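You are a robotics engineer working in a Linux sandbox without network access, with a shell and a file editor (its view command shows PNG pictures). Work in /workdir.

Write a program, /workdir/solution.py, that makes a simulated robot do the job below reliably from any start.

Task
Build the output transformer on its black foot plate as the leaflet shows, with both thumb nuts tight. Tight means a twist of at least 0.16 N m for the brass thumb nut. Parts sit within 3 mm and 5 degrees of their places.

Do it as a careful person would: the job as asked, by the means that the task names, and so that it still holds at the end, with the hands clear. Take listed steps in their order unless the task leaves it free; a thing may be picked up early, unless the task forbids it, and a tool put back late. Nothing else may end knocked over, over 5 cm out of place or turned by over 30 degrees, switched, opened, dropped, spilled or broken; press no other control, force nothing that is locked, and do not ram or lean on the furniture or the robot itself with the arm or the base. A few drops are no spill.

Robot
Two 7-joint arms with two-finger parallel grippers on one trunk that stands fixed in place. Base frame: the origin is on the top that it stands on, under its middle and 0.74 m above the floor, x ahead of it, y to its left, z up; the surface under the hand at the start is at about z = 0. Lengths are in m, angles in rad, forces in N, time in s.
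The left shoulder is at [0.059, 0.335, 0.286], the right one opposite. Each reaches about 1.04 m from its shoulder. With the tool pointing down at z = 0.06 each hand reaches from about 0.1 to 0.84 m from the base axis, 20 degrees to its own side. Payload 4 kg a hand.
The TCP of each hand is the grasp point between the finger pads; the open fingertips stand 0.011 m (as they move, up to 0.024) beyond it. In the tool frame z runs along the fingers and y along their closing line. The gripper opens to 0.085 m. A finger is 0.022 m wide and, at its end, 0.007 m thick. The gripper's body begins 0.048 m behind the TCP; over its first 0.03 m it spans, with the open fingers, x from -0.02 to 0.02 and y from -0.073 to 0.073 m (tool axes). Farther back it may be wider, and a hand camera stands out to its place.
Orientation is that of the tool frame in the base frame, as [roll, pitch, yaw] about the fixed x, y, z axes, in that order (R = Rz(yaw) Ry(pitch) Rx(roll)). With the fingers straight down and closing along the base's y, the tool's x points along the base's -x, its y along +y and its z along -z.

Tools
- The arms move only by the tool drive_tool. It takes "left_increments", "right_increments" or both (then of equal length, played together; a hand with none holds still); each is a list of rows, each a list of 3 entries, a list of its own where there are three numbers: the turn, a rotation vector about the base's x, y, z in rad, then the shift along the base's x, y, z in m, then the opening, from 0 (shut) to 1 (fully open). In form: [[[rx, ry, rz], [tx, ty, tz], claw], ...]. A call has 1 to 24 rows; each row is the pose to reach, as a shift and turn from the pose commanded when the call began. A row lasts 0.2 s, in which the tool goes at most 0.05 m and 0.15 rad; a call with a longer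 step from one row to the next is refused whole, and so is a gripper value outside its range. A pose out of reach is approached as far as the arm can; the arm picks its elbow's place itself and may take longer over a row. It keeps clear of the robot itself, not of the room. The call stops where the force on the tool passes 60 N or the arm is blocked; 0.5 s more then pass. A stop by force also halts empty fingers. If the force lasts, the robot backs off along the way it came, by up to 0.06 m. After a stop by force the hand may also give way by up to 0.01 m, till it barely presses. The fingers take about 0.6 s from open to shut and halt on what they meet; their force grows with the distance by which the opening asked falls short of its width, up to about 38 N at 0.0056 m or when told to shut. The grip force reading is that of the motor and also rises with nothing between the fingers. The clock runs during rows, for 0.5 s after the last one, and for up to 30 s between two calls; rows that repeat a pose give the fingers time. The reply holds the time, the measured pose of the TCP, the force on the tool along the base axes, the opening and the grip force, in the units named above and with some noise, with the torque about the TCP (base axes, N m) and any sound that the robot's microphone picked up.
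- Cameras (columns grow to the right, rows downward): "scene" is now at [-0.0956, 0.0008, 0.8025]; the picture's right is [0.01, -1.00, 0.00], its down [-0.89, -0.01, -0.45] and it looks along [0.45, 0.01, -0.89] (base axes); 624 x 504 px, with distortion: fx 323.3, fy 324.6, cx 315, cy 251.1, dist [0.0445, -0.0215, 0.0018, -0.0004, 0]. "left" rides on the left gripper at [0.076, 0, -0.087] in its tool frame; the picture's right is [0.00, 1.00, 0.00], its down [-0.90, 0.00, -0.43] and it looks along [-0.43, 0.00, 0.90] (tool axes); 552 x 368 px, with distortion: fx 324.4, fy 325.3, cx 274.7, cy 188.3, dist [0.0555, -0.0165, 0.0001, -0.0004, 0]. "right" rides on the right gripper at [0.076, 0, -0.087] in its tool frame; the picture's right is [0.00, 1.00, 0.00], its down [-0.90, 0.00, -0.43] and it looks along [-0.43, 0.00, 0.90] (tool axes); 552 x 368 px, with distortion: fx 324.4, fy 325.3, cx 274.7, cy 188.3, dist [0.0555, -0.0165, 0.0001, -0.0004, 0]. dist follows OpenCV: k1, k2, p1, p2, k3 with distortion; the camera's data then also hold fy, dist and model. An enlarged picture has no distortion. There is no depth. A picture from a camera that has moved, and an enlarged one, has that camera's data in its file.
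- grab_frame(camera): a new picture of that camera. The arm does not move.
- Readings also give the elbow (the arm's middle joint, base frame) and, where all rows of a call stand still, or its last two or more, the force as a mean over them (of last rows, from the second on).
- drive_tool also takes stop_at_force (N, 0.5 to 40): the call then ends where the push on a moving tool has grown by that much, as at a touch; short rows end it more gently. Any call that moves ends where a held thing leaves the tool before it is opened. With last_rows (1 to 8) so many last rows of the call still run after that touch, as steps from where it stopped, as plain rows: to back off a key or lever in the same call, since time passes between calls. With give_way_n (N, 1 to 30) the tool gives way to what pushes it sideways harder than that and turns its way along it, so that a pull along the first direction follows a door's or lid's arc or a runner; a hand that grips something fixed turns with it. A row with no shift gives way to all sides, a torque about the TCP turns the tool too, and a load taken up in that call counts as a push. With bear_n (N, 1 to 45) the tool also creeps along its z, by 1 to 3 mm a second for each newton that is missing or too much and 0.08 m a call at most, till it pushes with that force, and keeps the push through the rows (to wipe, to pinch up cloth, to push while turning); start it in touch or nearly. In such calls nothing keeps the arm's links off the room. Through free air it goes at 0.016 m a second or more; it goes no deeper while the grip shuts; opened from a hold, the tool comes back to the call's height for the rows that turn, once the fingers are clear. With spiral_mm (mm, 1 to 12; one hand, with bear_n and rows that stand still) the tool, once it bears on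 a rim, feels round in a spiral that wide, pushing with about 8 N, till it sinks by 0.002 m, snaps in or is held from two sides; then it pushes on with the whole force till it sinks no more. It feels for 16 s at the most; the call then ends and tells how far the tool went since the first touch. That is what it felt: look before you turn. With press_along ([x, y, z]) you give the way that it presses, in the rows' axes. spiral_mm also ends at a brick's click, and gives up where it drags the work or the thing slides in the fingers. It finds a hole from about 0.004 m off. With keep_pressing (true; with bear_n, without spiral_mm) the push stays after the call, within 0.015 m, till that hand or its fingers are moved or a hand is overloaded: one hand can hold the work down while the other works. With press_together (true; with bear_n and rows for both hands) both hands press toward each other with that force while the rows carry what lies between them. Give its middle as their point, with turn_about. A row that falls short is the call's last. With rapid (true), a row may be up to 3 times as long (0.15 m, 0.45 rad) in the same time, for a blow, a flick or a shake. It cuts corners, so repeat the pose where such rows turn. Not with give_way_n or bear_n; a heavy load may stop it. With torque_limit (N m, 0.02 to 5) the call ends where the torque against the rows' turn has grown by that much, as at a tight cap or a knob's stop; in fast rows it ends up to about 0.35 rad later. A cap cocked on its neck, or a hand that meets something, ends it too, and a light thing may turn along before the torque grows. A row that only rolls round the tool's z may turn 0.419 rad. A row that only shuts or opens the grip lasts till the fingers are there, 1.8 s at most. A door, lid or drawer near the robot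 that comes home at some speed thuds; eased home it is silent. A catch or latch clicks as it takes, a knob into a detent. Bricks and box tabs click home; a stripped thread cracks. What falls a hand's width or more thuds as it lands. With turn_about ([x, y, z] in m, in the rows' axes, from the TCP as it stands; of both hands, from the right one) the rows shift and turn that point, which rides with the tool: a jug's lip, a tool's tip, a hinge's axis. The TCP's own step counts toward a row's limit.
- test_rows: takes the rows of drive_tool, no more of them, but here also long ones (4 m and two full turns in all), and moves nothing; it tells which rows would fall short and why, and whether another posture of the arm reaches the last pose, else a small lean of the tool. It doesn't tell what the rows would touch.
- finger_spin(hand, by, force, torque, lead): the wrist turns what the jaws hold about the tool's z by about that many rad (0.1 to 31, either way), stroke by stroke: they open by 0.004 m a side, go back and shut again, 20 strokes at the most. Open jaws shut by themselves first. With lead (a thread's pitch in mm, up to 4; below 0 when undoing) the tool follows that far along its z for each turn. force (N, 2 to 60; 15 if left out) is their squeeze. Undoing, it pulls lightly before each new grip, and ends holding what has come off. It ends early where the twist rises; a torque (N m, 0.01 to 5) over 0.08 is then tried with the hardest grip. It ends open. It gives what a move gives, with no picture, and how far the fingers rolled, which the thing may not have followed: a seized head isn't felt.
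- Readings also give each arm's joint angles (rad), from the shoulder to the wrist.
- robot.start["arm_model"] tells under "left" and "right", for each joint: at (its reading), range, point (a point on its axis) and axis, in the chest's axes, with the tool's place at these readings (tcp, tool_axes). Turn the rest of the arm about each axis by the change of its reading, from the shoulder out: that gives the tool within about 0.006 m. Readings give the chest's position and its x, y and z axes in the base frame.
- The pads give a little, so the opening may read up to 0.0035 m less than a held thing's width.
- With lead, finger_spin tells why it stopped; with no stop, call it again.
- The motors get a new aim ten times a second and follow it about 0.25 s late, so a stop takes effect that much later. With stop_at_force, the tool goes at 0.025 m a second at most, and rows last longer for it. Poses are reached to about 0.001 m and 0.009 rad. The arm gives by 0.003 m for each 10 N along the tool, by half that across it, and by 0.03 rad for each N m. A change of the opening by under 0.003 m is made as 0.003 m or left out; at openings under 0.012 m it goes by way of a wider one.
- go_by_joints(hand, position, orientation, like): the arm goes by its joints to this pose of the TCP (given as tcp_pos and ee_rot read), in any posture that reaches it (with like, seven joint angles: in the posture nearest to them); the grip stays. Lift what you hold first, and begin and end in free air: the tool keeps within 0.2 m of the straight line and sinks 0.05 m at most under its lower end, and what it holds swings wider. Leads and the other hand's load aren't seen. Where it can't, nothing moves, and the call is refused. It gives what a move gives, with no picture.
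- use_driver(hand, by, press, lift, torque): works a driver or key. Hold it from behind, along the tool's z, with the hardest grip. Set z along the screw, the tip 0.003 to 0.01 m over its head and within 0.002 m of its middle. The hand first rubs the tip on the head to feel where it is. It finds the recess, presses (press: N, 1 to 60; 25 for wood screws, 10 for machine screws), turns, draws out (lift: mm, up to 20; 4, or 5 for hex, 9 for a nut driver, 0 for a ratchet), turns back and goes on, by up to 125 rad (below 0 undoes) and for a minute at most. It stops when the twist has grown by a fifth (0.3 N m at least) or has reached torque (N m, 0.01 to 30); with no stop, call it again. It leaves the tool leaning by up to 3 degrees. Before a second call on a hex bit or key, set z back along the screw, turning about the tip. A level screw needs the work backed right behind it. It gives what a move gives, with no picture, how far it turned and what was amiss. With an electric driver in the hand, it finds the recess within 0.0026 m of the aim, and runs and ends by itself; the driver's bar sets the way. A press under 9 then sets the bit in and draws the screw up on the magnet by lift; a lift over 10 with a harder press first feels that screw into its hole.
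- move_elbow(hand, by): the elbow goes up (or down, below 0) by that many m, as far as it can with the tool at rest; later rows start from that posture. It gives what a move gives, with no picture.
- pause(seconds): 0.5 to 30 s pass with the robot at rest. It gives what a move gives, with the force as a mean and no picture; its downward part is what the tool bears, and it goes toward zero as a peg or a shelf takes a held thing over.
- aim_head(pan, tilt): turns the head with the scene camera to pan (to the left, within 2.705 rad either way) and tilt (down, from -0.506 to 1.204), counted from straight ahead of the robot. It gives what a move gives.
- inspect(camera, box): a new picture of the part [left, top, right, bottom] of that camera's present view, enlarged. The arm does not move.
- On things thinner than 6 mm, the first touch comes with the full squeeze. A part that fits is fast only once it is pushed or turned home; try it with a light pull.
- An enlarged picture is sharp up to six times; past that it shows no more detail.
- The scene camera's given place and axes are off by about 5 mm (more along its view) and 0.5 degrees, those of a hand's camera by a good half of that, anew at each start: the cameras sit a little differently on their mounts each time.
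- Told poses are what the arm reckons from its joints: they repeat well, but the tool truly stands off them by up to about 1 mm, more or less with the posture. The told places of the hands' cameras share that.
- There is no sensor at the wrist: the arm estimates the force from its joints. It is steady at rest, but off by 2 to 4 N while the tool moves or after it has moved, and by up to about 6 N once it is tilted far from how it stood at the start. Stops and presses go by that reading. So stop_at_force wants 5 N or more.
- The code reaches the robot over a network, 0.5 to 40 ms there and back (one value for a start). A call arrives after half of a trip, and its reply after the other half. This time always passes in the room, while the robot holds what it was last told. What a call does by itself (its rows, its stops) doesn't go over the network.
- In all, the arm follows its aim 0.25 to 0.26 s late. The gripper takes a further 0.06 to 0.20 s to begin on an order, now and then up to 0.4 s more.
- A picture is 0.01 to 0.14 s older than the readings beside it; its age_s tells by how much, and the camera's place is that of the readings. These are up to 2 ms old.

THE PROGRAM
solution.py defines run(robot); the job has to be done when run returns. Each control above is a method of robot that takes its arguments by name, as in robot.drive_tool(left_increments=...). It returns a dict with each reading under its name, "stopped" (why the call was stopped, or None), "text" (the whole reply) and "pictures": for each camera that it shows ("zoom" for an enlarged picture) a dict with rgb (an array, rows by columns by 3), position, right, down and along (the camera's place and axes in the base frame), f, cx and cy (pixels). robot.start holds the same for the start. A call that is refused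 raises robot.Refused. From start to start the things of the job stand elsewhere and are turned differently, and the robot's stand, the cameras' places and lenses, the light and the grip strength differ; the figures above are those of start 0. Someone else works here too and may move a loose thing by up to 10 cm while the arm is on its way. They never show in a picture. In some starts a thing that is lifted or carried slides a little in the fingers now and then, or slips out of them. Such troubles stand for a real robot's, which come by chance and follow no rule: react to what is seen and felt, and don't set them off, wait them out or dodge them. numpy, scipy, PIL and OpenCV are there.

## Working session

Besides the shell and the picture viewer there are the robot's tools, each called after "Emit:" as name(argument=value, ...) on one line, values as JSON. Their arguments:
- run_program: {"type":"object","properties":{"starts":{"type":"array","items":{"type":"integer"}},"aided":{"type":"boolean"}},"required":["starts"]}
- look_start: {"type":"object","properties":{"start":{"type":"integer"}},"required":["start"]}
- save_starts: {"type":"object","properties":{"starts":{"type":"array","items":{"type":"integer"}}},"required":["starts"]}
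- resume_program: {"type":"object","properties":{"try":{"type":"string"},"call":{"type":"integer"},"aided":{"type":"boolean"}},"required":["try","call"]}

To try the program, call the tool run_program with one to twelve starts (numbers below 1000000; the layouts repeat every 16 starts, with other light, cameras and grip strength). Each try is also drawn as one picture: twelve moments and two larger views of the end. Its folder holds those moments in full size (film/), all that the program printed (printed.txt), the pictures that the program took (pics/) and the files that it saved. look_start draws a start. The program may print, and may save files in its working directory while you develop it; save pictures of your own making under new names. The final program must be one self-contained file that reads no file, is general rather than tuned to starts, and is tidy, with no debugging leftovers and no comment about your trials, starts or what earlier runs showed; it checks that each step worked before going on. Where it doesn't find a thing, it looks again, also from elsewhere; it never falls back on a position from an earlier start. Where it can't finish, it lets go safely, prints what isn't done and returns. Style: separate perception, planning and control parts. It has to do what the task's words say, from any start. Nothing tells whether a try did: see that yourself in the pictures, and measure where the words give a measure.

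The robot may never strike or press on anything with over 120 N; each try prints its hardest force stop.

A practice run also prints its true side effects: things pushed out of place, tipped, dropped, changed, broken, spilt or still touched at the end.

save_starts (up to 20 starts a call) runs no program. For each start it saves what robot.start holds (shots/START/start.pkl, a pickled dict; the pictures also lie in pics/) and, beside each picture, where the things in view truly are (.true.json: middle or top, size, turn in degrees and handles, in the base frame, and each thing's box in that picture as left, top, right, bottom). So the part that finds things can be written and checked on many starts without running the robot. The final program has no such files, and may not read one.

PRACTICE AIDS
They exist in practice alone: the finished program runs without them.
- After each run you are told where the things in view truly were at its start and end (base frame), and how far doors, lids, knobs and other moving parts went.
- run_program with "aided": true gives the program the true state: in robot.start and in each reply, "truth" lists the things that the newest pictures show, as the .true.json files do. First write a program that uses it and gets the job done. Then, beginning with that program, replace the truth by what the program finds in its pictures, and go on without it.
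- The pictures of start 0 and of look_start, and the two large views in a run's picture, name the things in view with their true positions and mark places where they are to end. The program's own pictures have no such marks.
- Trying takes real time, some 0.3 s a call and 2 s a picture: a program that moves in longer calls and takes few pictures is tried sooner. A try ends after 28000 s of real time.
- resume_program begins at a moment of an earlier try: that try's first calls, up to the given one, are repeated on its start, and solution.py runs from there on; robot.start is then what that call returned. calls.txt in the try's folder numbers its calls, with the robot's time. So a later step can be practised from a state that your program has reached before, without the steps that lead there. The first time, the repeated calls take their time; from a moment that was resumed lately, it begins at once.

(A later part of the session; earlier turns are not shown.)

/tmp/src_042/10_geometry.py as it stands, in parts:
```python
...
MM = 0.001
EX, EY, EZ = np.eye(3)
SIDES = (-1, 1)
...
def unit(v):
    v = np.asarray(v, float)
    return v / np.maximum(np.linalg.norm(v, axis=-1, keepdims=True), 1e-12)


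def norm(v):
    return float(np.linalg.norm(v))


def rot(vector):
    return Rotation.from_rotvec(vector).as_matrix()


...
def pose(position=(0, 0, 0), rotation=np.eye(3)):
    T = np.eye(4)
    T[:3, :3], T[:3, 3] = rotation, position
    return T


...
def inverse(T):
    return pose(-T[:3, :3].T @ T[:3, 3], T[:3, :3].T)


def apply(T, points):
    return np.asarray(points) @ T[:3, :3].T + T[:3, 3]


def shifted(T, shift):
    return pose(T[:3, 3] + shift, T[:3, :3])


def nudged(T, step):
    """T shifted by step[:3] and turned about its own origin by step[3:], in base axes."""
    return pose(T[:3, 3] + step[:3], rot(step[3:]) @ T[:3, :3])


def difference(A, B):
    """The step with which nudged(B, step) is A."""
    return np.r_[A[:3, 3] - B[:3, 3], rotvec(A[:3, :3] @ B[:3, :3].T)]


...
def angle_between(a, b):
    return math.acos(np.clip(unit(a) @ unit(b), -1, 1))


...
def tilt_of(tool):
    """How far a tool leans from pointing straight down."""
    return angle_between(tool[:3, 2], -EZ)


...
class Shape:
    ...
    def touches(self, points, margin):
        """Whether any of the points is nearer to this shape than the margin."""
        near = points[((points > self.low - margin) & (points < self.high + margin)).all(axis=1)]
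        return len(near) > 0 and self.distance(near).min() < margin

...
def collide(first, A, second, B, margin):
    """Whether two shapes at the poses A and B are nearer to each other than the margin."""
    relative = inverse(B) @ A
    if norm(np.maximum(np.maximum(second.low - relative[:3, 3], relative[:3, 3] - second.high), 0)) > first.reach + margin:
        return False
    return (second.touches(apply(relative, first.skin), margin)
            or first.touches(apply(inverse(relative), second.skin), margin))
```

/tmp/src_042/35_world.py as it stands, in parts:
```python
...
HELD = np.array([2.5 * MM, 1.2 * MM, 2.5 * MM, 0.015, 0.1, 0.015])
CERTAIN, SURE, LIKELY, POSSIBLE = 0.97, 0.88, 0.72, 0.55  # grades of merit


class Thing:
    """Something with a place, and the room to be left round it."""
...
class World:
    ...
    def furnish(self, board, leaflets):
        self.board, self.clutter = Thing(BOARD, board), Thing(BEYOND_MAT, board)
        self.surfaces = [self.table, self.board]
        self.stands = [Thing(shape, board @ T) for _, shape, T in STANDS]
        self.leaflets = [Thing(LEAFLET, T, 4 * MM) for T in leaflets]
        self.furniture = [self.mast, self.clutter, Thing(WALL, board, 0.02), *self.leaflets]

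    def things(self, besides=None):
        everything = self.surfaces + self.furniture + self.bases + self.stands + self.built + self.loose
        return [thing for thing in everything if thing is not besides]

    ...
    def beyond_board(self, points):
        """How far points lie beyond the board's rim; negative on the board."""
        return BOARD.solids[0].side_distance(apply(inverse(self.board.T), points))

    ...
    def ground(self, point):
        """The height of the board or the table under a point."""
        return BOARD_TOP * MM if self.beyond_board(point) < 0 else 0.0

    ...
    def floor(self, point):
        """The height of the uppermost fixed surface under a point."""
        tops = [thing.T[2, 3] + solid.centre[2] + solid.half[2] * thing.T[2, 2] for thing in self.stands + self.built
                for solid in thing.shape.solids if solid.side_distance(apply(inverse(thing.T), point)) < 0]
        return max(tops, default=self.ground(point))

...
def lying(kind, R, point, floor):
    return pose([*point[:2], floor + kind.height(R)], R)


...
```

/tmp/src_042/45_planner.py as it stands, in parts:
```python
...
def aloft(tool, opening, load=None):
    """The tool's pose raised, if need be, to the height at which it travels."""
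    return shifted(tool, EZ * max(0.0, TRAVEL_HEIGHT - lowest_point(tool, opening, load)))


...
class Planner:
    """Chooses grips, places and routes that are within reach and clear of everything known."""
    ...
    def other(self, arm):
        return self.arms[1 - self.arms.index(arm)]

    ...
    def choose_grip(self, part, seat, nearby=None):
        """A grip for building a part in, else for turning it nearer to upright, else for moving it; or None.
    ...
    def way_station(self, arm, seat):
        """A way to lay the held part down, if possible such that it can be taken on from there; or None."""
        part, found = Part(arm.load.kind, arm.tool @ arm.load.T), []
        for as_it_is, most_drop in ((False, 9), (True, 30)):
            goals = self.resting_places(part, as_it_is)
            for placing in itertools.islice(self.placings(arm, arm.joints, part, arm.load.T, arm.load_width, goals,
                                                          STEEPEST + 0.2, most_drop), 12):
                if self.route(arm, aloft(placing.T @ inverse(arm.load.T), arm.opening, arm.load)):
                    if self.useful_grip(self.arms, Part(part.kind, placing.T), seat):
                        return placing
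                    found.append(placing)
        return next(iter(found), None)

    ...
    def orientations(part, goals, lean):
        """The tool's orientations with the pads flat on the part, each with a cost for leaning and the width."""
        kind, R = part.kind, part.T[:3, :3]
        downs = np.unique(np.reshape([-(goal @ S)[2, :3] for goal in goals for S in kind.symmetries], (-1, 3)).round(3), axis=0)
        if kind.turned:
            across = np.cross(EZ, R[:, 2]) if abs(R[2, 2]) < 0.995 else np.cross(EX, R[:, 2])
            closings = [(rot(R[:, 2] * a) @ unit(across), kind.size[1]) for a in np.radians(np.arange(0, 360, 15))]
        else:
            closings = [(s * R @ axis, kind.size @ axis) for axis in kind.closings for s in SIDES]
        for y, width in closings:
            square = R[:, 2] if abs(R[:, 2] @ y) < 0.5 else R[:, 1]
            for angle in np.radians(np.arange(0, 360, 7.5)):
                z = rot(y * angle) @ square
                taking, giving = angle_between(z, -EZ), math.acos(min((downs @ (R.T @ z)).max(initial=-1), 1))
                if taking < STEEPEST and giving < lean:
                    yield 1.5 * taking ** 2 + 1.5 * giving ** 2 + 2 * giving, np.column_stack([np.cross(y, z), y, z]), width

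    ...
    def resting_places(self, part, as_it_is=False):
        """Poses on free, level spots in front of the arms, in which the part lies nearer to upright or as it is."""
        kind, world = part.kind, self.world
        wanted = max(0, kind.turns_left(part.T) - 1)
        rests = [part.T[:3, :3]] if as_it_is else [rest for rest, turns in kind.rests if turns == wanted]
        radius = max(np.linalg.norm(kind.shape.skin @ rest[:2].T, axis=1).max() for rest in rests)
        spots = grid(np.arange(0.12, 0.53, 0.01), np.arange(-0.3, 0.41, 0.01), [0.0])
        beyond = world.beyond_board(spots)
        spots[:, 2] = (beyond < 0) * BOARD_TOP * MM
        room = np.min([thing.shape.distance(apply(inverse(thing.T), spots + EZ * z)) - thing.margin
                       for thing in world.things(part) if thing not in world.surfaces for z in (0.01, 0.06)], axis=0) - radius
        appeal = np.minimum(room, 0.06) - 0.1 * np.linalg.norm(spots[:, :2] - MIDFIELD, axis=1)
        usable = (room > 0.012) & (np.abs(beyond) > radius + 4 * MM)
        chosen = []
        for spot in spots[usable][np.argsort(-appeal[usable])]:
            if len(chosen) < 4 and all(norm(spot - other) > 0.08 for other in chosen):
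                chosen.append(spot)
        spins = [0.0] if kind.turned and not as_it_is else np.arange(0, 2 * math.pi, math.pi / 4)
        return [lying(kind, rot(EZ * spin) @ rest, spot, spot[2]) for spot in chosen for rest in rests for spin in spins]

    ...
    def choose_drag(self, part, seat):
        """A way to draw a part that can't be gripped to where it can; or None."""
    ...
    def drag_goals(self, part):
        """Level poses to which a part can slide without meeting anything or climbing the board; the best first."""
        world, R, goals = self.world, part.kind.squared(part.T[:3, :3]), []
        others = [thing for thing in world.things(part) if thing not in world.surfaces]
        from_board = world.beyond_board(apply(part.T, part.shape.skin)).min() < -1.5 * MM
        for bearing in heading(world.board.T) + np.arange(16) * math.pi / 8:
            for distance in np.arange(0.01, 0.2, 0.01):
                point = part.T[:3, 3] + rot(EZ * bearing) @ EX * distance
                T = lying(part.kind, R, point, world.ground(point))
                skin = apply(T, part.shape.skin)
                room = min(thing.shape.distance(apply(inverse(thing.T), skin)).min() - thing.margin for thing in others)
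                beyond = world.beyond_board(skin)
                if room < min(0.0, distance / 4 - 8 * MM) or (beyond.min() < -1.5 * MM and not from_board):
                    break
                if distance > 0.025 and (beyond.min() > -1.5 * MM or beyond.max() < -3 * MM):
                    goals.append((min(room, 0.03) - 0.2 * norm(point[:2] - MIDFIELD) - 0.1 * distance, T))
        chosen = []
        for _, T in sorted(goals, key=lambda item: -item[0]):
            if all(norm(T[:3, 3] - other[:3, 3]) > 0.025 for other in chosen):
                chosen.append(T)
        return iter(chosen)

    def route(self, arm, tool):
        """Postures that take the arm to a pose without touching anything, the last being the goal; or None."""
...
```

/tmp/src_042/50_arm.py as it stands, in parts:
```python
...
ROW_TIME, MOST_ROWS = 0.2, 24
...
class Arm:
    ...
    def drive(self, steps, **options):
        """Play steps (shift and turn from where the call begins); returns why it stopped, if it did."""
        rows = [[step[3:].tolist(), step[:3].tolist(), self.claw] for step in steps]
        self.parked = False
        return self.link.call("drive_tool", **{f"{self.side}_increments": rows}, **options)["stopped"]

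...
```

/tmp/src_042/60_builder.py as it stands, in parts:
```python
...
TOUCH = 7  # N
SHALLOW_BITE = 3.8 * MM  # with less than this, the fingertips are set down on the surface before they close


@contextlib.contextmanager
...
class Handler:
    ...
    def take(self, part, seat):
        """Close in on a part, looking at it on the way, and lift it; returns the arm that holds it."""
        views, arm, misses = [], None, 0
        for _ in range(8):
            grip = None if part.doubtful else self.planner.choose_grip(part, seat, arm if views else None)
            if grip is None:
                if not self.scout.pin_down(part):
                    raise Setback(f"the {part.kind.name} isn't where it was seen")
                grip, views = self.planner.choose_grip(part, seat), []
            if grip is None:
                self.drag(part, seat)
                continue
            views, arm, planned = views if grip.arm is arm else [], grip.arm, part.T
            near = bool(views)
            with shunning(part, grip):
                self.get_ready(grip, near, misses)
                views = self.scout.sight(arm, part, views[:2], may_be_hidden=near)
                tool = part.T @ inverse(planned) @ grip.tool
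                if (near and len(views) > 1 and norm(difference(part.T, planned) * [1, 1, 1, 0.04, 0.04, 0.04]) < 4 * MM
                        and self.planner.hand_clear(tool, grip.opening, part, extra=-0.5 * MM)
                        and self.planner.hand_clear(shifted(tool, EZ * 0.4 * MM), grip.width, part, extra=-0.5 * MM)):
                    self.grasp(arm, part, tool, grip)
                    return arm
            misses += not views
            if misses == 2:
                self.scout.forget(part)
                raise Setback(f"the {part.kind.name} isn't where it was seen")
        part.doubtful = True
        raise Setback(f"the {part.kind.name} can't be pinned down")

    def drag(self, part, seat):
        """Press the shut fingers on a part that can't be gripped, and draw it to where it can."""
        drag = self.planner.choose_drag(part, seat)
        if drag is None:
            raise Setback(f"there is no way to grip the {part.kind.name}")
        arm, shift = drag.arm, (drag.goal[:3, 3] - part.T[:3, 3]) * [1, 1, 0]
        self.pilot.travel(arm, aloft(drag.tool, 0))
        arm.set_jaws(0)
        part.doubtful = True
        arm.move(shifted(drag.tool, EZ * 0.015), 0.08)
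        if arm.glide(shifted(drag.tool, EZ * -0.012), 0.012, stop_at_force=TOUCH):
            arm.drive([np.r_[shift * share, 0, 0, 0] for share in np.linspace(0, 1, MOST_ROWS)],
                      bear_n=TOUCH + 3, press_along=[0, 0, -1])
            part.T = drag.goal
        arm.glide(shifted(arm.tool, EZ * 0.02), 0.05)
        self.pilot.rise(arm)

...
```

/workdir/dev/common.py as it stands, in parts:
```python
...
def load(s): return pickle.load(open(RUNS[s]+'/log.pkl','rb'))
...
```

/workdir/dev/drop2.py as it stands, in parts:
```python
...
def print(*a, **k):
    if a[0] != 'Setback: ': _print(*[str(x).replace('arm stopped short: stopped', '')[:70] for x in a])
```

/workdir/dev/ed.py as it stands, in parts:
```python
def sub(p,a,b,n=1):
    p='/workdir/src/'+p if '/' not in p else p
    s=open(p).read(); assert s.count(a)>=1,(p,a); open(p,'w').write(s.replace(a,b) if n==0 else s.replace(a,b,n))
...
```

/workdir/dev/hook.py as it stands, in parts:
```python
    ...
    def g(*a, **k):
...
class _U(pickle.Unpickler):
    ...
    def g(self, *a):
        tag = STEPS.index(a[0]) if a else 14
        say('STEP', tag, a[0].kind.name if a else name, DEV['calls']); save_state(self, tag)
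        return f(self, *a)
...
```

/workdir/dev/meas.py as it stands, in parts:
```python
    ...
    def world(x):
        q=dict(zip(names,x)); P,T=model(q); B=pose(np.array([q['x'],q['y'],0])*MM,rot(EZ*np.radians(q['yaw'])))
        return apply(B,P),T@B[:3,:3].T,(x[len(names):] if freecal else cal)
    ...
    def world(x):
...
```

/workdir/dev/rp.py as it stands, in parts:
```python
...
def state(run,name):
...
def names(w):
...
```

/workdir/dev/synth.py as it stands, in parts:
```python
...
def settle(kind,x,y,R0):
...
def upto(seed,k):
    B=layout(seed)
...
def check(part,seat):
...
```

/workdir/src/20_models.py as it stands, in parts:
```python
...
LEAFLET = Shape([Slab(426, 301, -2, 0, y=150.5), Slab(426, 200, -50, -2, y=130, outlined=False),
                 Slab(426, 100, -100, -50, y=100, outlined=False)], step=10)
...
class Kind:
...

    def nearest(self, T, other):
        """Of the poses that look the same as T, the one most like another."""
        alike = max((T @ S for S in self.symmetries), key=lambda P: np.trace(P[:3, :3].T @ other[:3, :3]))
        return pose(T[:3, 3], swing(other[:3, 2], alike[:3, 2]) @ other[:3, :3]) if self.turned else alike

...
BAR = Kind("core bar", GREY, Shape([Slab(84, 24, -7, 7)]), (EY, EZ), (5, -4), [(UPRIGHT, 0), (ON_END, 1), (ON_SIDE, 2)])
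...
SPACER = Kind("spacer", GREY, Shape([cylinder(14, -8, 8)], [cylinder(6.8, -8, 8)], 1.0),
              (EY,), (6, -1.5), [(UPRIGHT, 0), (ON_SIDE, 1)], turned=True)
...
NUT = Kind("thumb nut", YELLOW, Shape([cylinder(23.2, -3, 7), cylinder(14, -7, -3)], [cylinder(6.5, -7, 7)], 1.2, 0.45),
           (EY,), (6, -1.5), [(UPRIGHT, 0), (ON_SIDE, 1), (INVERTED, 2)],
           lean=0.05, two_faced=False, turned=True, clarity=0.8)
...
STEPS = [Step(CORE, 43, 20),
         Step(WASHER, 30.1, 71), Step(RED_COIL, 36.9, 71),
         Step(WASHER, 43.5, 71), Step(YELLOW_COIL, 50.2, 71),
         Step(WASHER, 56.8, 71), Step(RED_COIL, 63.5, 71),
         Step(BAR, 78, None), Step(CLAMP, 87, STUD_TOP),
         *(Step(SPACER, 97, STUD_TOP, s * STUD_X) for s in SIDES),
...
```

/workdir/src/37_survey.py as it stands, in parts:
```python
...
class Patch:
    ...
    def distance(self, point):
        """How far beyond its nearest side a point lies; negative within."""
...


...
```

```bash
cd /workdir && python - <<'E'
exec(open('dev/ed.py').read())
sub('35_world.py','''CERTAIN, SURE, LIKELY, POSSIBLE = 0.97, 0.88, 0.72, 0.55  # grades of merit
''','''CERTAIN, SURE, LIKELY, POSSIBLE = 0.97, 0.88, 0.72, 0.55  # grades of merit
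WIDE_BERTH, NARROW_BERTH = 15 * MM, 4 * MM  # left round a leaflet as a rule, and to get at a part beside it
''')
sub('35_world.py','Thing(LEAFLET, T, 4 * MM)','Thing(LEAFLET, T, WIDE_BERTH)')
sub('35_world.py','''    def things(self, besides=None):''','''    def keep_from_leaflets(self, berth):
        for leaflet in self.leaflets:
            leaflet.margin = berth

    def things(self, besides=None):''')
sub('60_builder.py','''        views, arm, misses = [], None, 0
        for _ in range(8):''','''        views, arm, misses = [], None, 0
        self.world.keep_from_leaflets(WIDE_BERTH)
        for _ in range(8):''')
sub('60_builder.py','''            if grip is None:
                self.drag(part, seat)''','''            if grip is None:
                self.world.keep_from_leaflets(NARROW_BERTH)
                grip = self.planner.choose_grip(part, seat)
            if grip is None:
                self.drag(part, seat)''')
E
cat >> dev/rp.py <<'E'
def refit_leaflets(b):
    w=b.world; eye=np.array([-0.09,0,0.8])
    for l in w.leaflets:
        if l.T[2,3]>0.011: l.T=pose(eye+(l.T[:3,3]-eye)*(0.8-0.0055)/(0.8-l.T[2,3]),l.T[:3,:3])
E
cat > /tmp/t5.py <<'E'
exec(open('/workdir/dev/rp.py').read())
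for run,st,kind,k in (('042_start44','state_10_865',SPACER,10),('042_start54','state_7_581',BAR,7)):
    b=state(run,st); pl=b.planner; w=pl.world; nm=names(w); refit_leaflets(b); w.keep_from_leaflets(NARROW_BERTH)
    part=[p for p in w.loose if p.kind is kind][0]; seat=w.foot.T@STEPS[k].seat
    B=inverse(w.board.T)
    skin=apply(part.T,part.shape.skin)
    print(run,sorted((round(float(t.shape.distance(apply(inverse(t.T),skin)).min()-t.margin)*1e3,1),nm(t)) for t in w.things(part))[:5])
    t=time.time(); g=pl.choose_grip(part,seat); print('grip',g and (g.arm.side,g.cost,(B@g.tool)[:3]),time.time()-t)
    t=time.time(); T=list(pl.touches(part)); print(len(T),'touches',time.time()-t,[(round(float(c),2),a.side,round(math.degrees(tilt_of(tool)))) for c,a,tool in sorted(T,key=lambda i:i[0])[:5]])
    t=time.time(); G=list(pl.drag_goals(part)); print('goals',time.time()-t,[(apply(B,g[:3,3])*1e3).round().tolist() for g in G])
    t=time.time(); d=pl.choose_drag(part,seat); print('drag',d and (d.arm.side,apply(B,d.goal[:3,3])*1e3,(B@d.tool)[:3]),time.time()-t)
E
python /tmp/t5.py; cat dev/synth.py
```

```text
042_start44 [(-0.0, 'table'), (4.4, 'thumb nut'), (6.2, 'leaflet'), (10.1, 'board'), (57.6, 'terminal board')]
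grip None 3.622588634490967
42 touches 1.301058053970337 [(0.21, 'right', 0), (0.36, 'left', 0), (0.62, 'left', 17), (0.63, 'left', 17), (0.65, 'left', 17)]
goals 0.10506820678710938 [[254.0, 158.0, 7.0], [172.0, 147.0, 7.0], [284.0, 158.0, 7.0], [314.0, 158.0, 7.0], [194.0, 158.0, 7.0], [224.0, 158.0, 7.0]]
drag ('right', array([254.35, 158.26,   6.73]), array([[-0.  , -1.  , -0.  ,  0.14],
       [-1.  ,  0.  , -0.  ,  0.16],
       [ 0.  ,  0.  , -1.  ,  0.04]])) 3.8190245628356934
042_start54 [(-1.6, 'leaflet'), (-0.1, 'table'), (26.3, 'board'), (74.1, 'clamp'), (82.3, 'stand')]
grip None 2.491001844406128
61 touches 1.1969804763793945 [(0.61, 'left', 17), (0.62, 'left', 17), (0.64, 'left', 17), (0.65, 'left', 17), (0.65, 'left', 17)]
goals 0.12609291076660156 [[-96.0, 147.0, 12.0], [-150.0, 146.0, 12.0], [-124.0, 158.0, 12.0], [-182.0, 152.0, 12.0], [-226.0, 147.0, 12.0]]
drag ('left', array([-96.45, 146.81,  11.94]), array([[-0.68,  0.71, -0.21, -0.16],
       [ 0.68,  0.71,  0.21,  0.17],
       [ 0.29,  0.  , -0.96,  0.05]])) 3.759739398956299
# synth.py first last : planner on synthetic layouts
exec(open('/workdir/dev/rp.py').read())
from scipy.optimize import minimize
b=state('034_start3','state_0_56'); pl=b.planner; w=pl.world
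old=w.board.T.copy(); rel=sorted([inverse(old)@l.T for l in w.leaflets],key=lambda T:-T[0,3])
def settle(kind,x,y,R0):
    def h(t):
        P=kind.shape.skin@(rot([t[0],t[1],0])@R0).T+[x,y,0]
        return (np.clip(-w.beyond_board(P)*8,0,BOARD_TOP*MM)-P[:,2]).max()
    if np.ptp(w.beyond_board(kind.shape.skin@R0.T+[x,y,0])>0*1)if 0 else len(set(w.beyond_board(kind.shape.skin@R0.T+[x,y,0])>0))>1:
        r=minimize(h,[0,0],method='Nelder-Mead',options=dict(initial_simplex=[[0,0],[.03,0],[0,.03]],xatol=1e-3,fatol=1e-6)).x
        if h([0,0])<h(r)+2e-5: r=[0,0]
    else: r=[0,0]
    return pose([x,y,h(r)],rot([r[0],r[1],0])@R0)
def layout(seed):
    g=np.random.default_rng(seed)
    B=pose([g.choice([.31,.36]),g.choice([-.055,-.005,.045,.095,.145,.195]),0],rot(-EZ*math.pi/2))
    mid=pose([g.uniform(-.04,.04),g.uniform(-.014,.011),0],rot(EZ*g.uniform(-.04,.04)))
    L0=rel[0].copy(); L0[:3,3]=[0,0.162,L0[2,3]]; L0[:3,:3]=rot(EX*LEAFLET_LEAN); c=pose([0,.275,0])
    w.furnish(B,[B@c@mid@inverse(c)@L0]+[B@T for T in rel[1:]]); w.foot.T=B@FOOT_POCKET; w.built=[w.foot]; w.loose=[]
    for k,sh,T in STANDS: w.loose.append(Part(k,w.rest(k,(B@T)[:3,:3],(B@T)[:3,3])))
    for k in (CORE,RED_COIL,YELLOW_COIL,RED_COIL,BAR,SPACER,SPACER,NUT,NUT):
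        while 1:
            x,y=g.uniform(-.36,.36 if k.turned else .12),g.uniform(-.32,.22)
            if y<-.23 and g.random()<.6: continue
            p=apply(B,[x,y,0]); 
            if p[0]<-.01 or any(-.215<l[0]<.215 and l[1]>0 for l in [apply(inverse(t.T),p+EZ*.01) for t in w.leaflets]): continue
            R0=rot(EZ*g.uniform(0,6.3))
            if k in(CORE,SPACER) and g.random()<.08: R0=R0@ON_SIDE
            T=settle(k,p[0],p[1],R0)
            if not any(collide(k.shape,T,t.shape,t.T,.02 if t in w.loose else .05 if t in w.bases or t is w.mast else .008) for t in w.things() if t not in w.surfaces) and min(t.shape.distance(apply(inverse(t.T),T[:3,3])) for t in w.furniture+w.bases)>.01: break
        w.loose.append(Part(k,T))
    for a in pl.arms:
        b.pilot.link.readings[a.side+'_joint angles']=a.parking.copy(); a.load=None
    return B
def upto(seed,k):
    B=layout(seed)
    for i,step in enumerate(STEPS):
        seat=w.foot.T@step.seat
        part=min([p for p in w.loose if p.kind is step.kind],key=lambda p:norm(p.T[:3,3]-seat[:3,3]))
        if i==k: return part,seat
        w.loose.remove(part); part.T=seat; part.margin=0; w.built.append(part)
def check(part,seat):
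    out=[]; T0=part.T
    for n in range(5):
        g=pl.choose_grip(part,seat)
        if g is None:
            d=pl.choose_drag(part,seat)
            if d is None: return out+['NOGRIP']
            out.append('drag'); part.T=d.goal; continue
        if pl.route(g.arm,pl.aside(g.arm,aloft(backed_off(g.tool,READY),FULL_OPENING),0)) is None: return out+['NOROUTE']
        hold=inverse(g.tool)@part.T; a=g.arm; q=a.chain.solve(g.tool)
        if q is None or pl.posture(a,g.tool,aloft(g.tool,g.width,Thing(part.shape,hold))) is None: return out+['NOLIFT',q is None,'tilt %.0f'%math.degrees(tilt_of(g.tool))]
        if next(pl.placings(a,q,part,hold,g.width,[seat],part.kind.lean),None): return out
        R=b.pilot.link.readings; T=aloft(g.tool,g.width,Thing(part.shape,hold)); keep=dict(R)
        R.update({a.side+'_joint angles':a.chain.solve(T,q),a.side+'_tcp_pos':T[:3,3],a.side+'_ee_rot':Rotation.from_matrix(T[:3,:3]).as_euler('xyz'),a.side+'_grip_width':g.width})
        w.loose.remove(part); a.load,a.load_width=Part(part.kind,hold),g.width
        p=pl.way_station(a,seat); a.load=None; w.loose.append(part); R.update(keep)
        if p is None: return out+['NOSTATION']
        out.append('lay'); part.T=p.T
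    return out+['LOOP']
if __name__=='__main__' and len(sys.argv)>2:
  for seed in range(int(sys.argv[1]),int(sys.argv[2])):
    B=layout(seed)
    for i,step in enumerate(STEPS):
        seat=w.foot.T@step.seat
        part=min([p for p in w.loose if p.kind is step.kind],key=lambda p:norm(p.T[:3,3]-seat[:3,3])); T0=part.T
        if step.kind not in (WASHER,CLAMP,TERMINAL):
            t=time.time(); r=check(part,seat)
            print(seed,i,step.kind.name.replace(' ','_'),'board',B[:2,3],'at',(apply(inverse(B),T0[:3,3])*1e3).round(),'tilt %.0f'%math.degrees(angle_between(T0[:3,2],EZ)),*r,'%.0fs'%(time.time()-t),flush=True)
        w.loose.remove(part); part.T=seat; part.margin=0; w.built.append(part)
```

```bash
cd /workdir && cat > /tmp/t11.py <<'E'
exec(open('/workdir/dev/rp.py').read())
b=state('042_start44','state_10_865'); pl=b.planner; w=pl.world; nm=names(w); refit_leaflets(b); w.keep_from_leaflets(NARROW_BERTH)
part=[p for p in w.loose if p.kind is SPACER][0]; seat=w.foot.T@STEPS[10].seat; B=inverse(w.board.T)
nut=min([p for p in w.loose if p.kind is NUT],key=lambda p:norm(p.T[:3,3]-part.T[:3,3]))
g=pl.choose_grip(nut,w.foot.T@STEPS[12].seat); print('nut grip',g and (g.cost,(B@g.tool)[:3]))
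T=part.T
for d in (3,6,9,12,15):
    part.T=shifted(T,w.board.T[:3,0]*d*MM); g=pl.choose_grip(part,seat); print(d,g and g.cost)
E
python /tmp/t11.py; grep -n "drag\|bear_n" -r runs/0[34]*/log.txt | cut -c1-150 | head
```

```text
nut grip None
3 None
6 None
9 None
12 None
15 6.889856165104015
runs/030_start8/log.txt:16: 547.6      [344] drive_tool l {'bear_n': 10} [431.9 303.8  34.7] F [3.7, 6.7, 11.2] w 0.0 q3 0.05 
runs/030_start8/log.txt:55: 609.6      [381] drive_tool l {'bear_n': 10} [464.8 459.3  36.2] F [-1.5, -5.0, 9.9] w 0.0 q3 0.17 
runs/030_start8/log.txt:165: 859.4      [567] drive_tool l {'bear_n': 7, 'spiral_mm': 2} [276.  113.9 131.4] F [1.7, -0.8, -1.2] w 0.0132 q3 -0.01 sto
runs/032_start17/log.txt:200: 407.4      [308] drive_tool r {'bear_n': 10} [179.9 125.8  37.9] F [-1.7, 5.2, 10.5] w 0.0 q3 -0.19 
runs/032_start24/log.txt:209: 515.0      [337] drive_tool l {'bear_n': 10} [431.2 303.1  34.7] F [3.0, 4.8, 8.8] w 0.0 q3 0.05 
runs/032_start24/log.txt:254: 594.2      [379] drive_tool l {'bear_n': 10} [467.3 458.2  35.9] F [-1.6, -4.3, 11.2] w 0.0 q3 0.18 
runs/034_start0/log.txt:367: 997.7      [617] drive_tool r {'bear_n': 10} [342.7   7.8  50.8] F [4.0, 1.4, 7.5] w 0.0 q3 -0.10 
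runs/034_start12/log.txt:417:1019.2      [681] drive_tool l {'bear_n': 10} [420.4  37.3  42.4] F [1.2, 4.9, 11.7] w 0.0 q3 0.00 
runs/034_start13/log.txt:287: 585.3      [440] drive_tool l {'bear_n': 10} [477.9  33.3  42.7] F [-2.7, 4.8, 9.9] w 0.0 q3 -0.02 
runs/034_start13/log.txt:302: 630.3      [453] drive_tool l {'bear_n': 10} [480.5   4.7  42.7] F [0.1, 3.0, 9.8] w 0.0 q3 0.00 
```

```bash
cd /workdir && python - <<'E'
exec(open('dev/ed.py').read())
sub('45_planner.py','''            closings = [(rot(R[:, 2] * a) @ unit(across), kind.size[1]) for a in np.radians(np.arange(0, 360, 15))]
''','''            closings = [(rot(R[:, 2] * a) @ unit(across), kind.size[1]) for a in np.radians(np.arange(0, 360, 15))]
            closings += [(s * R[:, 2], kind.size[2]) for s in SIDES if kind.rolls(part.T)]
''')
sub('20_models.py','''    def nearest(self, T, other):''','''    def rolls(self, T):
        """Whether a part that lies like this is a round one on its side."""
        return self.turned and abs(T[2, 2]) < 0.5

    def nearest(self, T, other):''')
sub('60_builder.py','''        arm, shift = drag.arm, (drag.goal[:3, 3] - part.T[:3, 3]) * [1, 1, 0]
''','''        arm, step = drag.arm, difference(drag.goal, part.T)
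        if part.kind.rolls(part.T):
            step *= LONGEST_ROLL / max(LONGEST_ROLL, norm(np.cross(step[:3], part.T[:3, 2])))
''')
sub('60_builder.py','''            arm.drive([np.r_[shift * share, 0, 0, 0] for share in np.linspace(0, 1, MOST_ROWS)],''','''            arm.drive([np.r_[step[:2] * share, 0, 0, 0, 0] for share in np.linspace(0, 1, MOST_ROWS)],''')
sub('60_builder.py','''            part.T = drag.goal
        arm.glide''','''            part.T = nudged(part.T, step)
        arm.glide''')
sub('60_builder.py','''SHALLOW_BITE = 3.8 * MM  # with less than this, the fingertips are set down on the surface before they close
''','''SHALLOW_BITE = 3.8 * MM  # with less than this, the fingertips are set down on the surface before they close
LONGEST_ROLL = 11 * MM   # drawn farther in one go, a round part runs out from under the fingertips
''')
sub('45_planner.py','np.arange(0.01, 0.2, 0.01)','np.arange(0.01, 0.27, 0.01)')
sub('dev/synth.py','L0[:3,3]=[0,0.162,L0[2,3]]','L0[:3,3]=[0,0.172,0.0055]')
sub('dev/synth.py',"pl=b.planner; w=pl.world\n","pl=b.planner; w=pl.world; refit_leaflets(b)\n")
sub('dev/synth.py',"""    out=[]; T0=part.T
""","""    out=[]; T0=part.T; w.keep_from_leaflets(WIDE_BERTH)
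""")
sub('dev/synth.py',"""        if g is None:
            d=""","""        if g is None: w.keep_from_leaflets(NARROW_BERTH); g=pl.choose_grip(part,seat)
        if g is None:
            d=""")
sub('dev/synth.py',"out.append('lay'); part.T=p.T","out.append('lay'); part.T=p.T; w.keep_from_leaflets(WIDE_BERTH)")
E
sed -n 20,94p src/10_geometry.py | grep -n -A4 "def nudged\|def difference"
cat > dev/synth2.py <<'E'
# synth2.py first last : planner on synthetic drops
_a=sys.argv if 'sys' in globals() else __import__('sys').argv
_args=_a[1:]; del _a[1:]
exec(open('/workdir/dev/synth.py').read())
nm=names(w)
def hit(part,T): return next((t for t in w.things(part) if t not in w.surfaces and collide(part.shape,T,t.shape,t.T,0.0003)),None)
def dropped(seed):
    g=np.random.default_rng(seed+10000); k=int(g.choice([0,1,2,4,7,9,10,12,13]))
    part,seat=upto(seed,k); kind=part.kind; p0=part.T[:3,3]
    for _ in range(200):
        p=p0+g.normal(0,.03,3)+(seat[:3,3]-p0)*(g.random() if g.random()<.3 else 0)
        R0=rot(EZ*g.uniform(0,6.3))@kind.rests[g.choice(len(kind.rests),p={1:[1],2:[.3,.7],3:[.6,.05,.35] if kind is not NUT else [.5,.1,.4],4:[.1,.1,.7,.1]}[len(kind.rests)])][0]
        T=settle(kind,p[0],p[1],R0)
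        if hit(part,T) is None and not any(-.215<l[0]<.215 and l[1]>0 for l in [apply(inverse(t.T),T[:3,3]) for t in w.leaflets]) and w.floor(T[:3,3])==w.ground(T[:3,3]): break
    met=None; rolls=kind.rolls(T)
    way=unit(np.cross(EZ,T[:3,2])) if rolls else rot(EZ*g.uniform(0,6.3))@EX
    for _ in range(int(g.uniform(0,200 if rolls else 40))):
        q=T[:3,3]+way*MM; N=lying(kind,R0,q,0); off=w.beyond_board(apply(T,kind.shape.skin)).min()>0
        if off and w.beyond_board(apply(N,kind.shape.skin)).min()<0: met=w.board; break
        N=N if off else settle(kind,q[0],q[1],R0) if abs(w.beyond_board(q))<kind.shape.reach else lying(kind,R0,q,w.ground(q))
        met=hit(part,N)
        if met or N[0,3]<-.05: break
        T=N
    part.T=T
    return part,seat,met
if _args:
  for seed in range(int(_args[0]),int(_args[1])):
    part,seat,met=dropped(seed); T0=part.T; t=time.time(); r=check(part,seat)
    print(seed,part.kind.name.replace(' ','_'),'at',(apply(inverse(w.board.T),T0[:3,3])*1e3).round(),'tilt %.0f'%math.degrees(angle_between(T0[:3,2],EZ)),met and nm(met),*r,'%.0fs'%(time.time()-t),flush=True)
E
(timeout 560 python dev/synth2.py 0 150 > /tmp/s0.txt 2>&1 &) ; timeout 560 python dev/synth2.py 150 300 > /tmp/s1.txt 2>&1; wc -l /tmp/s0.txt /tmp/s1.txt; grep -h "NO\|LOOP\|Error" /tmp/s0.txt /tmp/s1.txt
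```

```text
43:def nudged(T, step):
44-    """T shifted by step[:3] and turned about its own origin by step[3:], in base axes."""
45-    return pose(T[:3, 3] + step[:3], rot(step[3:]) @ T[:3, :3])
46-
47-
48:def difference(A, B):
49-    """The step with which nudged(B, step) is A."""
50-    return np.r_[A[:3, 3] - B[:3, 3], rotvec(A[:3, :3] @ B[:3, :3].T)]
51-
52-
   9 /tmp/s0.txt
  36 /tmp/s1.txt
  45 total
160 red_coil at [ -73. -285.   24.] tilt 90 None drag lay lay lay lay LOOP 14s
```

```bash
cd /workdir && cat /tmp/s0.txt /tmp/s1.txt
```

```text
0 washer at [320. -28.   8.] tilt 11 None 1s
1 core_bar at [-326.  147.   11.] tilt 22 None 1s
2 thumb_nut at [235. 178.   7.] tilt 0 None 0s
3 red_coil at [  14. -229.    6.] tilt 0 None 1s
4 yellow_coil at [-314. -119.   12.] tilt 11 None 0s
5 yellow_coil at [-341.   99.   27.] tilt 90 None lay lay 15s
6 yellow_coil at [-136. -228.    6.] tilt 0 None drag 4s
7 washer at [115. -80.  10.] tilt 0 foot lay 6s
8 core_bar at [-344.  222.    7.] tilt 0 None drag 5s
150 thumb_nut at [ 148. -130.   16.] tilt 180 None lay lay 14s
151 spacer at [334.  -5.   8.] tilt 0 None 1s
152 washer at [190. -35.  10.] tilt 0 None 2s
153 thumb_nut at [163.  16.  16.] tilt 180 None lay lay lay 100s
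154 washer at [187. -75.  10.] tilt 0 None 2s
155 spacer at [-142.   -9.   16.] tilt 90 None lay 5s
156 red_coil at [-214. -201.    6.] tilt 0 None 0s
157 washer at [122. -79.  10.] tilt 0 foot 1s
158 core_bar at [-261.  101.   21.] tilt 90 None lay lay 6s
159 thumb_nut at [-339. -156.    7.] tilt 180 None lay lay 8s
160 red_coil at [ -73. -285.   24.] tilt 90 None drag lay lay lay lay LOOP 14s
161 core at [-118. -234.   12.] tilt 90 None lay lay 3s
162 spacer at [195.  29.  16.] tilt 90 None lay 6s
163 spacer at [ 213. -238.    8.] tilt 0 None 1s
164 thumb_nut at [-164.  -83.   16.] tilt 0 None 0s
165 core_bar at [-123. -332.    7.] tilt 0 None drag 3s
166 red_coil at [ 120. -144.   13.] tilt 13 None 0s
167 thumb_nut at [-258.  -59.   16.] tilt 0 None 0s
168 spacer at [253. 264.   7.] tilt 90 None lay lay 15s
169 thumb_nut at [-370.  157.    7.] tilt 180 None lay lay 16s
170 washer at [ 344. -163.    1.] tilt 0 None 1s
171 thumb_nut at [-291. -102.   16.] tilt 0 None 1s
172 red_coil at [-316.  -36.   32.] tilt 86 None lay 3s
173 spacer at [-104. -150.    7.] tilt 90 wall drag lay lay 39s
174 washer at [158. -50.  10.] tilt 0 spacer 2s
175 red_coil at [   6. -258.    6.] tilt 0 None 0s
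176 core_bar at [-272.  -73.   21.] tilt 90 None lay lay 7s
177 spacer at [177. 131.  17.] tilt 0 None 4s
178 spacer at [ -30. -265.    7.] tilt 90 None lay 8s
179 washer at [182. -56.  10.] tilt 0 None 2s
180 spacer at [122.  26.  16.] tilt 90 None lay 8s
181 spacer at [356. -52.   7.] tilt 90 None lay 5s
182 core_bar at [ 120. -142.   15.] tilt 16 None drag 4s
183 thumb_nut at [103. -61.  16.] tilt 180 None lay lay 31s
184 washer at [174. -86.  10.] tilt 0 None 1s
185 core_bar at [-233.  -69.   16.] tilt 0 None 0s
```

```bash
cd /workdir && cat > /tmp/h.py <<'E'
import faulthandler,sys; faulthandler.dump_traceback_later(40,exit=True)
exec(open('/workdir/dev/synth2.py').read())
E
(python /tmp/h.py 9 10 > /tmp/s0.txt 2>&1 &); python /tmp/h.py 186 187 2>&1 | tail -20; sleep 2; cat /tmp/s0.txt
```

```text
Timeout (0:00:40)!
Thread 0x00007f7ef7ab2780 (most recent call first):
  File "/workdir/src/10_geometry.py", line 37 in rotvec
  File "/workdir/src/10_geometry.py", line 69 in difference
  File "/workdir/src/40_kinematics.py", line 40 in solve
  File "/workdir/src/45_planner.py", line 115 in posture
  File "/workdir/src/45_planner.py", line 209 in grips
  File "/workdir/src/45_planner.py", line 168 in plan
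  File "/workdir/src/45_planner.py", line 144 in useful_grip
  File "/workdir/src/45_planner.py", line 154 in way_station
  File "<string>", line 59 in check
  File "<string>", line 28 in <module>
  File "/tmp/h.py", line 2 in <module>
Timeout (0:00:40)!
Thread 0x00007ff86573f780 (most recent call first):
  File "/workdir/src/10_geometry.py", line 216 in touches
  File "/workdir/src/10_geometry.py", line 258 in collide
  File "/workdir/src/45_planner.py", line 98 in <genexpr>
  File "/workdir/src/45_planner.py", line 98 in hand_clear
  File "/workdir/src/45_planner.py", line 126 in <genexpr>
  File "/workdir/src/45_planner.py", line 126 in line_clear
  File "/workdir/src/45_planner.py", line 225 in grips
  File "/workdir/src/45_planner.py", line 168 in plan
  File "/workdir/src/45_planner.py", line 144 in useful_grip
  File "/workdir/src/45_planner.py", line 154 in way_station
  File "<string>", line 59 in check
  File "<string>", line 28 in <module>
  File "/tmp/h.py", line 2 in <module>
```

```bash
cd /workdir && cat > /tmp/h.py <<'E'
import sys; A=sys.argv[1:]; del sys.argv[1:]
exec(open('/workdir/dev/synth2.py').read())
_p=Planner.plan; N=[0]
def plan(self,arms,part,goals,lean,sh):
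    t=time.time(); g=_p(self,arms,part,goals,lean,sh)
    print('plan',part.kind.name,part.T[:3,3],'up',part.T[2,:3],len(goals),lean,g and ('%.2f w%.0f tilt %.0f'%(g.cost,g.width*1e3,math.degrees(tilt_of(g.tool))),(inverse(g.tool)@part.T)[:3]),'%.1fs'%(time.time()-t),flush=True); N[0]+=1
    if N[0]>9: sys.exit()
    return g
Planner.plan=plan
part,seat,met=dropped(int(A[0])); print(check(part,seat))
E
(timeout 300 python /tmp/h.py 9 > /tmp/s0.txt 2>&1 &); timeout 300 python /tmp/h.py 186 2>&1 | tail -30; sleep 5; cat /tmp/s0.txt
```

```text
plan thumb nut [ 0.07 -0.16  0.01] up [ 0.  0. -1.] 1 0.05 None 0.0s
plan thumb nut [ 0.07 -0.16  0.01] up [ 0.  0. -1.] 4 1.1 None 14.2s
plan thumb nut [ 0.07 -0.16  0.01] up [ 0.  0. -1.] 32 1.1 ('1.12 w23 tilt 7', array([[ 0.86, -0.49, -0.13,  0.  ],
       [ 0.49,  0.87, -0.  ,  0.  ],
       [ 0.11, -0.06,  0.99,  0.02]])) 3.7s
plan thumb nut [ 0.22 -0.07  0.02] up [ 0.  0. -1.] 1 0.05 None 0.0s
plan thumb nut [ 0.22 -0.07  0.02] up [ 0.  0. -1.] 4 1.1 None 25.7s
plan thumb nut [ 0.22 -0.07  0.02] up [-0.  0. -1.] 1 0.05 None 0.0s
plan thumb nut [ 0.22 -0.07  0.02] up [-0.  0. -1.] 4 1.1 None 28.8s
plan thumb nut [ 0.22 -0.07  0.02] up [-0.  0. -1.] 1 0.05 None 0.0s
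plan thumb nut [ 0.22 -0.07  0.02] up [-0.  0. -1.] 4 1.1 None 25.0s
plan thumb nut [ 0.22 -0.07  0.02] up [-0. -0. -1.] 1 0.05 None 0.0s
plan thumb nut [0.41 0.54 0.01] up [ 0.  0. -1.] 1 0.05 None 0.0s
plan thumb nut [0.41 0.54 0.01] up [ 0.  0. -1.] 4 1.1 None 4.3s
plan thumb nut [0.41 0.54 0.01] up [ 0.  0. -1.] 32 1.1 ('0.38 w23 tilt 0', array([[ 0.08,  1.  ,  0.  ,  0.  ],
       [-1.  ,  0.08,  0.  ,  0.  ],
       [-0.  ,  0.  ,  1.  ,  0.02]])) 1.9s
plan thumb nut [0.3  0.03 0.02] up [-0.  0. -1.] 1 0.05 None 0.0s
plan thumb nut [0.3  0.03 0.02] up [-0.  0. -1.] 4 1.1 None 40.9s
plan thumb nut [0.3  0.03 0.02] up [-0.  0. -1.] 1 0.05 None 0.0s
plan thumb nut [0.3  0.03 0.02] up [-0.  0. -1.] 4 1.1 None 38.6s
plan thumb nut [0.3  0.03 0.02] up [-0.  0. -1.] 1 0.05 None 0.0s
```

```bash
cd /workdir && python - <<'E'
exec(open('dev/ed.py').read())
sub('45_planner.py','''        spins = [0.0] if kind.turned and not as_it_is else np.arange(0, 2 * math.pi, math.pi / 4)
''','''        spins = [0.0] if kind.turned and abs(rests[0][2, 2]) > 0.99 else np.arange(0, 2 * math.pi, math.pi / 4)
''')
sub('45_planner.py','''                if self.route(arm, aloft(placing.T @ inverse(arm.load.T), arm.opening, arm.load)):
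''','''                if any(np.allclose(part.kind.nearest(placing.T, other.T), other.T, atol=0.01) for other in found):
                    continue
                if self.route(arm, aloft(placing.T @ inverse(arm.load.T), arm.opening, arm.load)):
''')
E
(timeout 300 python /tmp/h.py 9 > /tmp/s0.txt 2>&1 &); timeout 300 python /tmp/h.py 186 2>&1 | tail -30; sleep 15; cat /tmp/s0.txt
```

```text
plan thumb nut [ 0.07 -0.16  0.01] up [ 0.  0. -1.] 1 0.05 None 0.0s
plan thumb nut [ 0.07 -0.16  0.01] up [ 0.  0. -1.] 32 1.1 ('4.76 w23 tilt 60', array([[ 0.44, -0.24, -0.87, -0.01],
       [ 0.49,  0.87, -0.  , -0.  ],
       [ 0.75, -0.42,  0.5 ,  0.02]])) 15.0s
plan thumb nut [ 0.3  -0.06  0.02] up [-0.87  0.5   0.  ] 1 0.05 None 0.1s
plan thumb nut [ 0.3  -0.06  0.02] up [-0.87  0.5   0.  ] 4 1.1 ('6.92 w23 tilt 38', array([[ 0.53, -0.3 ,  0.79, -0.  ],
       [-0.5 , -0.87,  0.  , -0.  ],
       [ 0.69, -0.4 , -0.61,  0.02]])) 14.4s
plan thumb nut [ 0.3  -0.06  0.02] up [-0.87  0.5   0.  ] 1 0.05 None 0.0s
plan thumb nut [ 0.3  -0.06  0.02] up [-0.87  0.5   0.  ] 4 1.1 ('6.92 w23 tilt 38', array([[ 0.53, -0.3 ,  0.79, -0.  ],
       [-0.5 , -0.87,  0.  , -0.  ],
       [ 0.69, -0.4 , -0.61,  0.02]])) 14.6s
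plan thumb nut [ 0.3  -0.06  0.02] up [0. 0. 1.] 1 0.05 ('0.08 w23 tilt 0', array([[-0.97, -0.26, -0.  ,  0.  ],
       [-0.26,  0.97,  0.  ,  0.  ],
       [ 0.  ,  0.  , -1.  ,  0.03]])) 0.3s
plan thumb nut [ 0.3  -0.06  0.02] up [0. 0. 1.] 1 0.05 ('0.09 w23 tilt 0', array([[-0.97, -0.26, -0.  ,  0.  ],
       [-0.26,  0.97,  0.  ,  0.  ],
       [ 0.  ,  0.  , -1.  ,  0.03]])) 0.2s
['lay', 'lay']
plan thumb nut [0.41 0.54 0.01] up [ 0.  0. -1.] 1 0.05 None 0.0s
plan thumb nut [0.41 0.54 0.01] up [ 0.  0. -1.] 32 1.1 ('5.53 w23 tilt 53', array([[ 0.21,  0.57, -0.79, -0.01],
       [-0.94,  0.34, -0.  ,  0.  ],
       [ 0.27,  0.75,  0.61,  0.02]])) 6.6s
plan thumb nut [0.28 0.03 0.02] up [-0.26 -0.97  0.  ] 1 0.05 None 0.0s
plan thumb nut [0.28 0.03 0.02] up [-0.26 -0.97  0.  ] 4 1.1 ('6.86 w23 tilt 38', array([[ 0.16,  0.59,  0.79,  0.  ],
       [ 0.97, -0.26,  0.  ,  0.  ],
       [ 0.21,  0.77, -0.61,  0.02]])) 4.7s
plan thumb nut [0.28 0.03 0.02] up [-0.26 -0.97  0.  ] 1 0.05 None 0.0s
plan thumb nut [0.28 0.03 0.02] up [-0.26 -0.97  0.  ] 4 1.1 ('6.86 w23 tilt 38', array([[ 0.16,  0.59,  0.79,  0.  ],
       [ 0.97, -0.26,  0.  ,  0.  ],
       [ 0.21,  0.77, -0.61,  0.02]])) 5.2s
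plan thumb nut [ 0.13 -0.09  0.01] up [0. 0. 1.] 1 0.05 ('0.36 w23 tilt 0', array([[ 0.5 , -0.87, -0.  ,  0.  ],
       [-0.87, -0.5 ,  0.  ,  0.  ],
       [-0.  ,  0.  , -1.  ,  0.03]])) 1.8s
plan thumb nut [ 0.13 -0.09  0.01] up [0. 0. 1.] 1 0.05 ('0.36 w23 tilt 0', array([[ 0.5 , -0.87, -0.  ,  0.  ],
       [-0.87, -0.5 ,  0.  ,  0.  ],
       [-0.  ,  0.  , -1.  ,  0.03]])) 1.8s
['lay', 'lay']
```

```bash
cd /workdir; export OMP_NUM_THREADS=1 OPENBLAS_NUM_THREADS=1; (timeout 1700 python dev/synth2.py 9 150 > /tmp/s0.txt 2>&1 &) ; timeout 1700 python dev/synth2.py 186 330 > /tmp/s1.txt 2>&1; wc -l /tmp/s0.txt /tmp/s1.txt; grep -h "NO\|LOOP\|Error" /tmp/s0.txt /tmp/s1.txt
```

```text
Still running in the background as job /tmp/bash_jobs.1000/be81b956ebb3 (pid 24613).
```

```bash
cd /workdir && wc -l /tmp/s0.txt /tmp/s1.txt; grep -h "NO\|LOOP\|Error" /tmp/s0.txt /tmp/s1.txt; cat /tmp/s0.txt /tmp/s1.txt | awk '{t=$NF; sub("s","",t); if (t+0>50) print}'
```

```text
  85 /tmp/s0.txt
  85 /tmp/s1.txt
 170 total
11 spacer at [ 375. -118.    7.] tilt 90 wall NOGRIP 6s
12 core_bar at [-90.   6.  21.] tilt 90 None lay NOLIFT True tilt 52 17s
27 core at [-247. -149.   49.] tilt 108 None lay NOLIFT True tilt 56 7s
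43 core_bar at [-217.   24.   21.] tilt 90 None lay NOROUTE 9s
50 spacer at [-151.  154.    7.] tilt 90 leaflet NOGRIP 10s
69 red_coil at [33. -1. 33.] tilt 90 None lay lay lay lay lay LOOP 23s
74 core at [-168. -157.   19.] tilt 95 base NOSTATION 76s
80 core at [ -96. -278.   12.] tilt 90 None drag lay NOLIFT False tilt 60 6s
87 core at [-295.  -38.   21.] tilt 90 None NOLIFT False tilt 52 2s
92 core_bar at [-109. -157.   12.] tilt 90 wall lay NOLIFT False tilt 52 5s
207 spacer at [-321.  119.    7.] tilt 90 wall drag NOLIFT False tilt 38 31s
208 yellow_coil at [-233.  144.   32.] tilt 99 None NOLIFT False tilt 59 5s
212 core_bar at [-324. -113.   12.] tilt 90 None lay NOLIFT False tilt 53 5s
237 spacer at [-347. -260.    8.] tilt 0 None NOGRIP 8s
266 core at [-136. -119.   21.] tilt 90 None lay lay lay lay lay LOOP 54s
15 thumb_nut at [-295.  -95.   16.] tilt 180 None lay lay lay 178s
33 thumb_nut at [  84. -201.    7.] tilt 180 None lay lay lay lay 120s
51 spacer at [ -62. -151.    7.] tilt 90 wall drag lay lay 52s
71 spacer at [ 303. -151.    7.] tilt 90 wall drag lay lay 64s
74 core at [-168. -157.   19.] tilt 95 base NOSTATION 76s
83 thumb_nut at [ -62. -152.    7.] tilt 180 wall lay lay lay 77s
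216 thumb_nut at [-43. 134.  16.] tilt 180 None lay lay lay 146s
258 thumb_nut at [  75. -112.   16.] tilt 180 foot lay lay lay lay 127s
260 spacer at [-287. -151.    7.] tilt 90 wall drag lay lay 52s
263 thumb_nut at [  70. -234.    7.] tilt 180 None lay lay 53s
266 core at [-136. -119.   21.] tilt 90 None lay lay lay lay lay LOOP 54s
267 thumb_nut at [-189.  -37.   16.] tilt 180 None lay lay 74s
```

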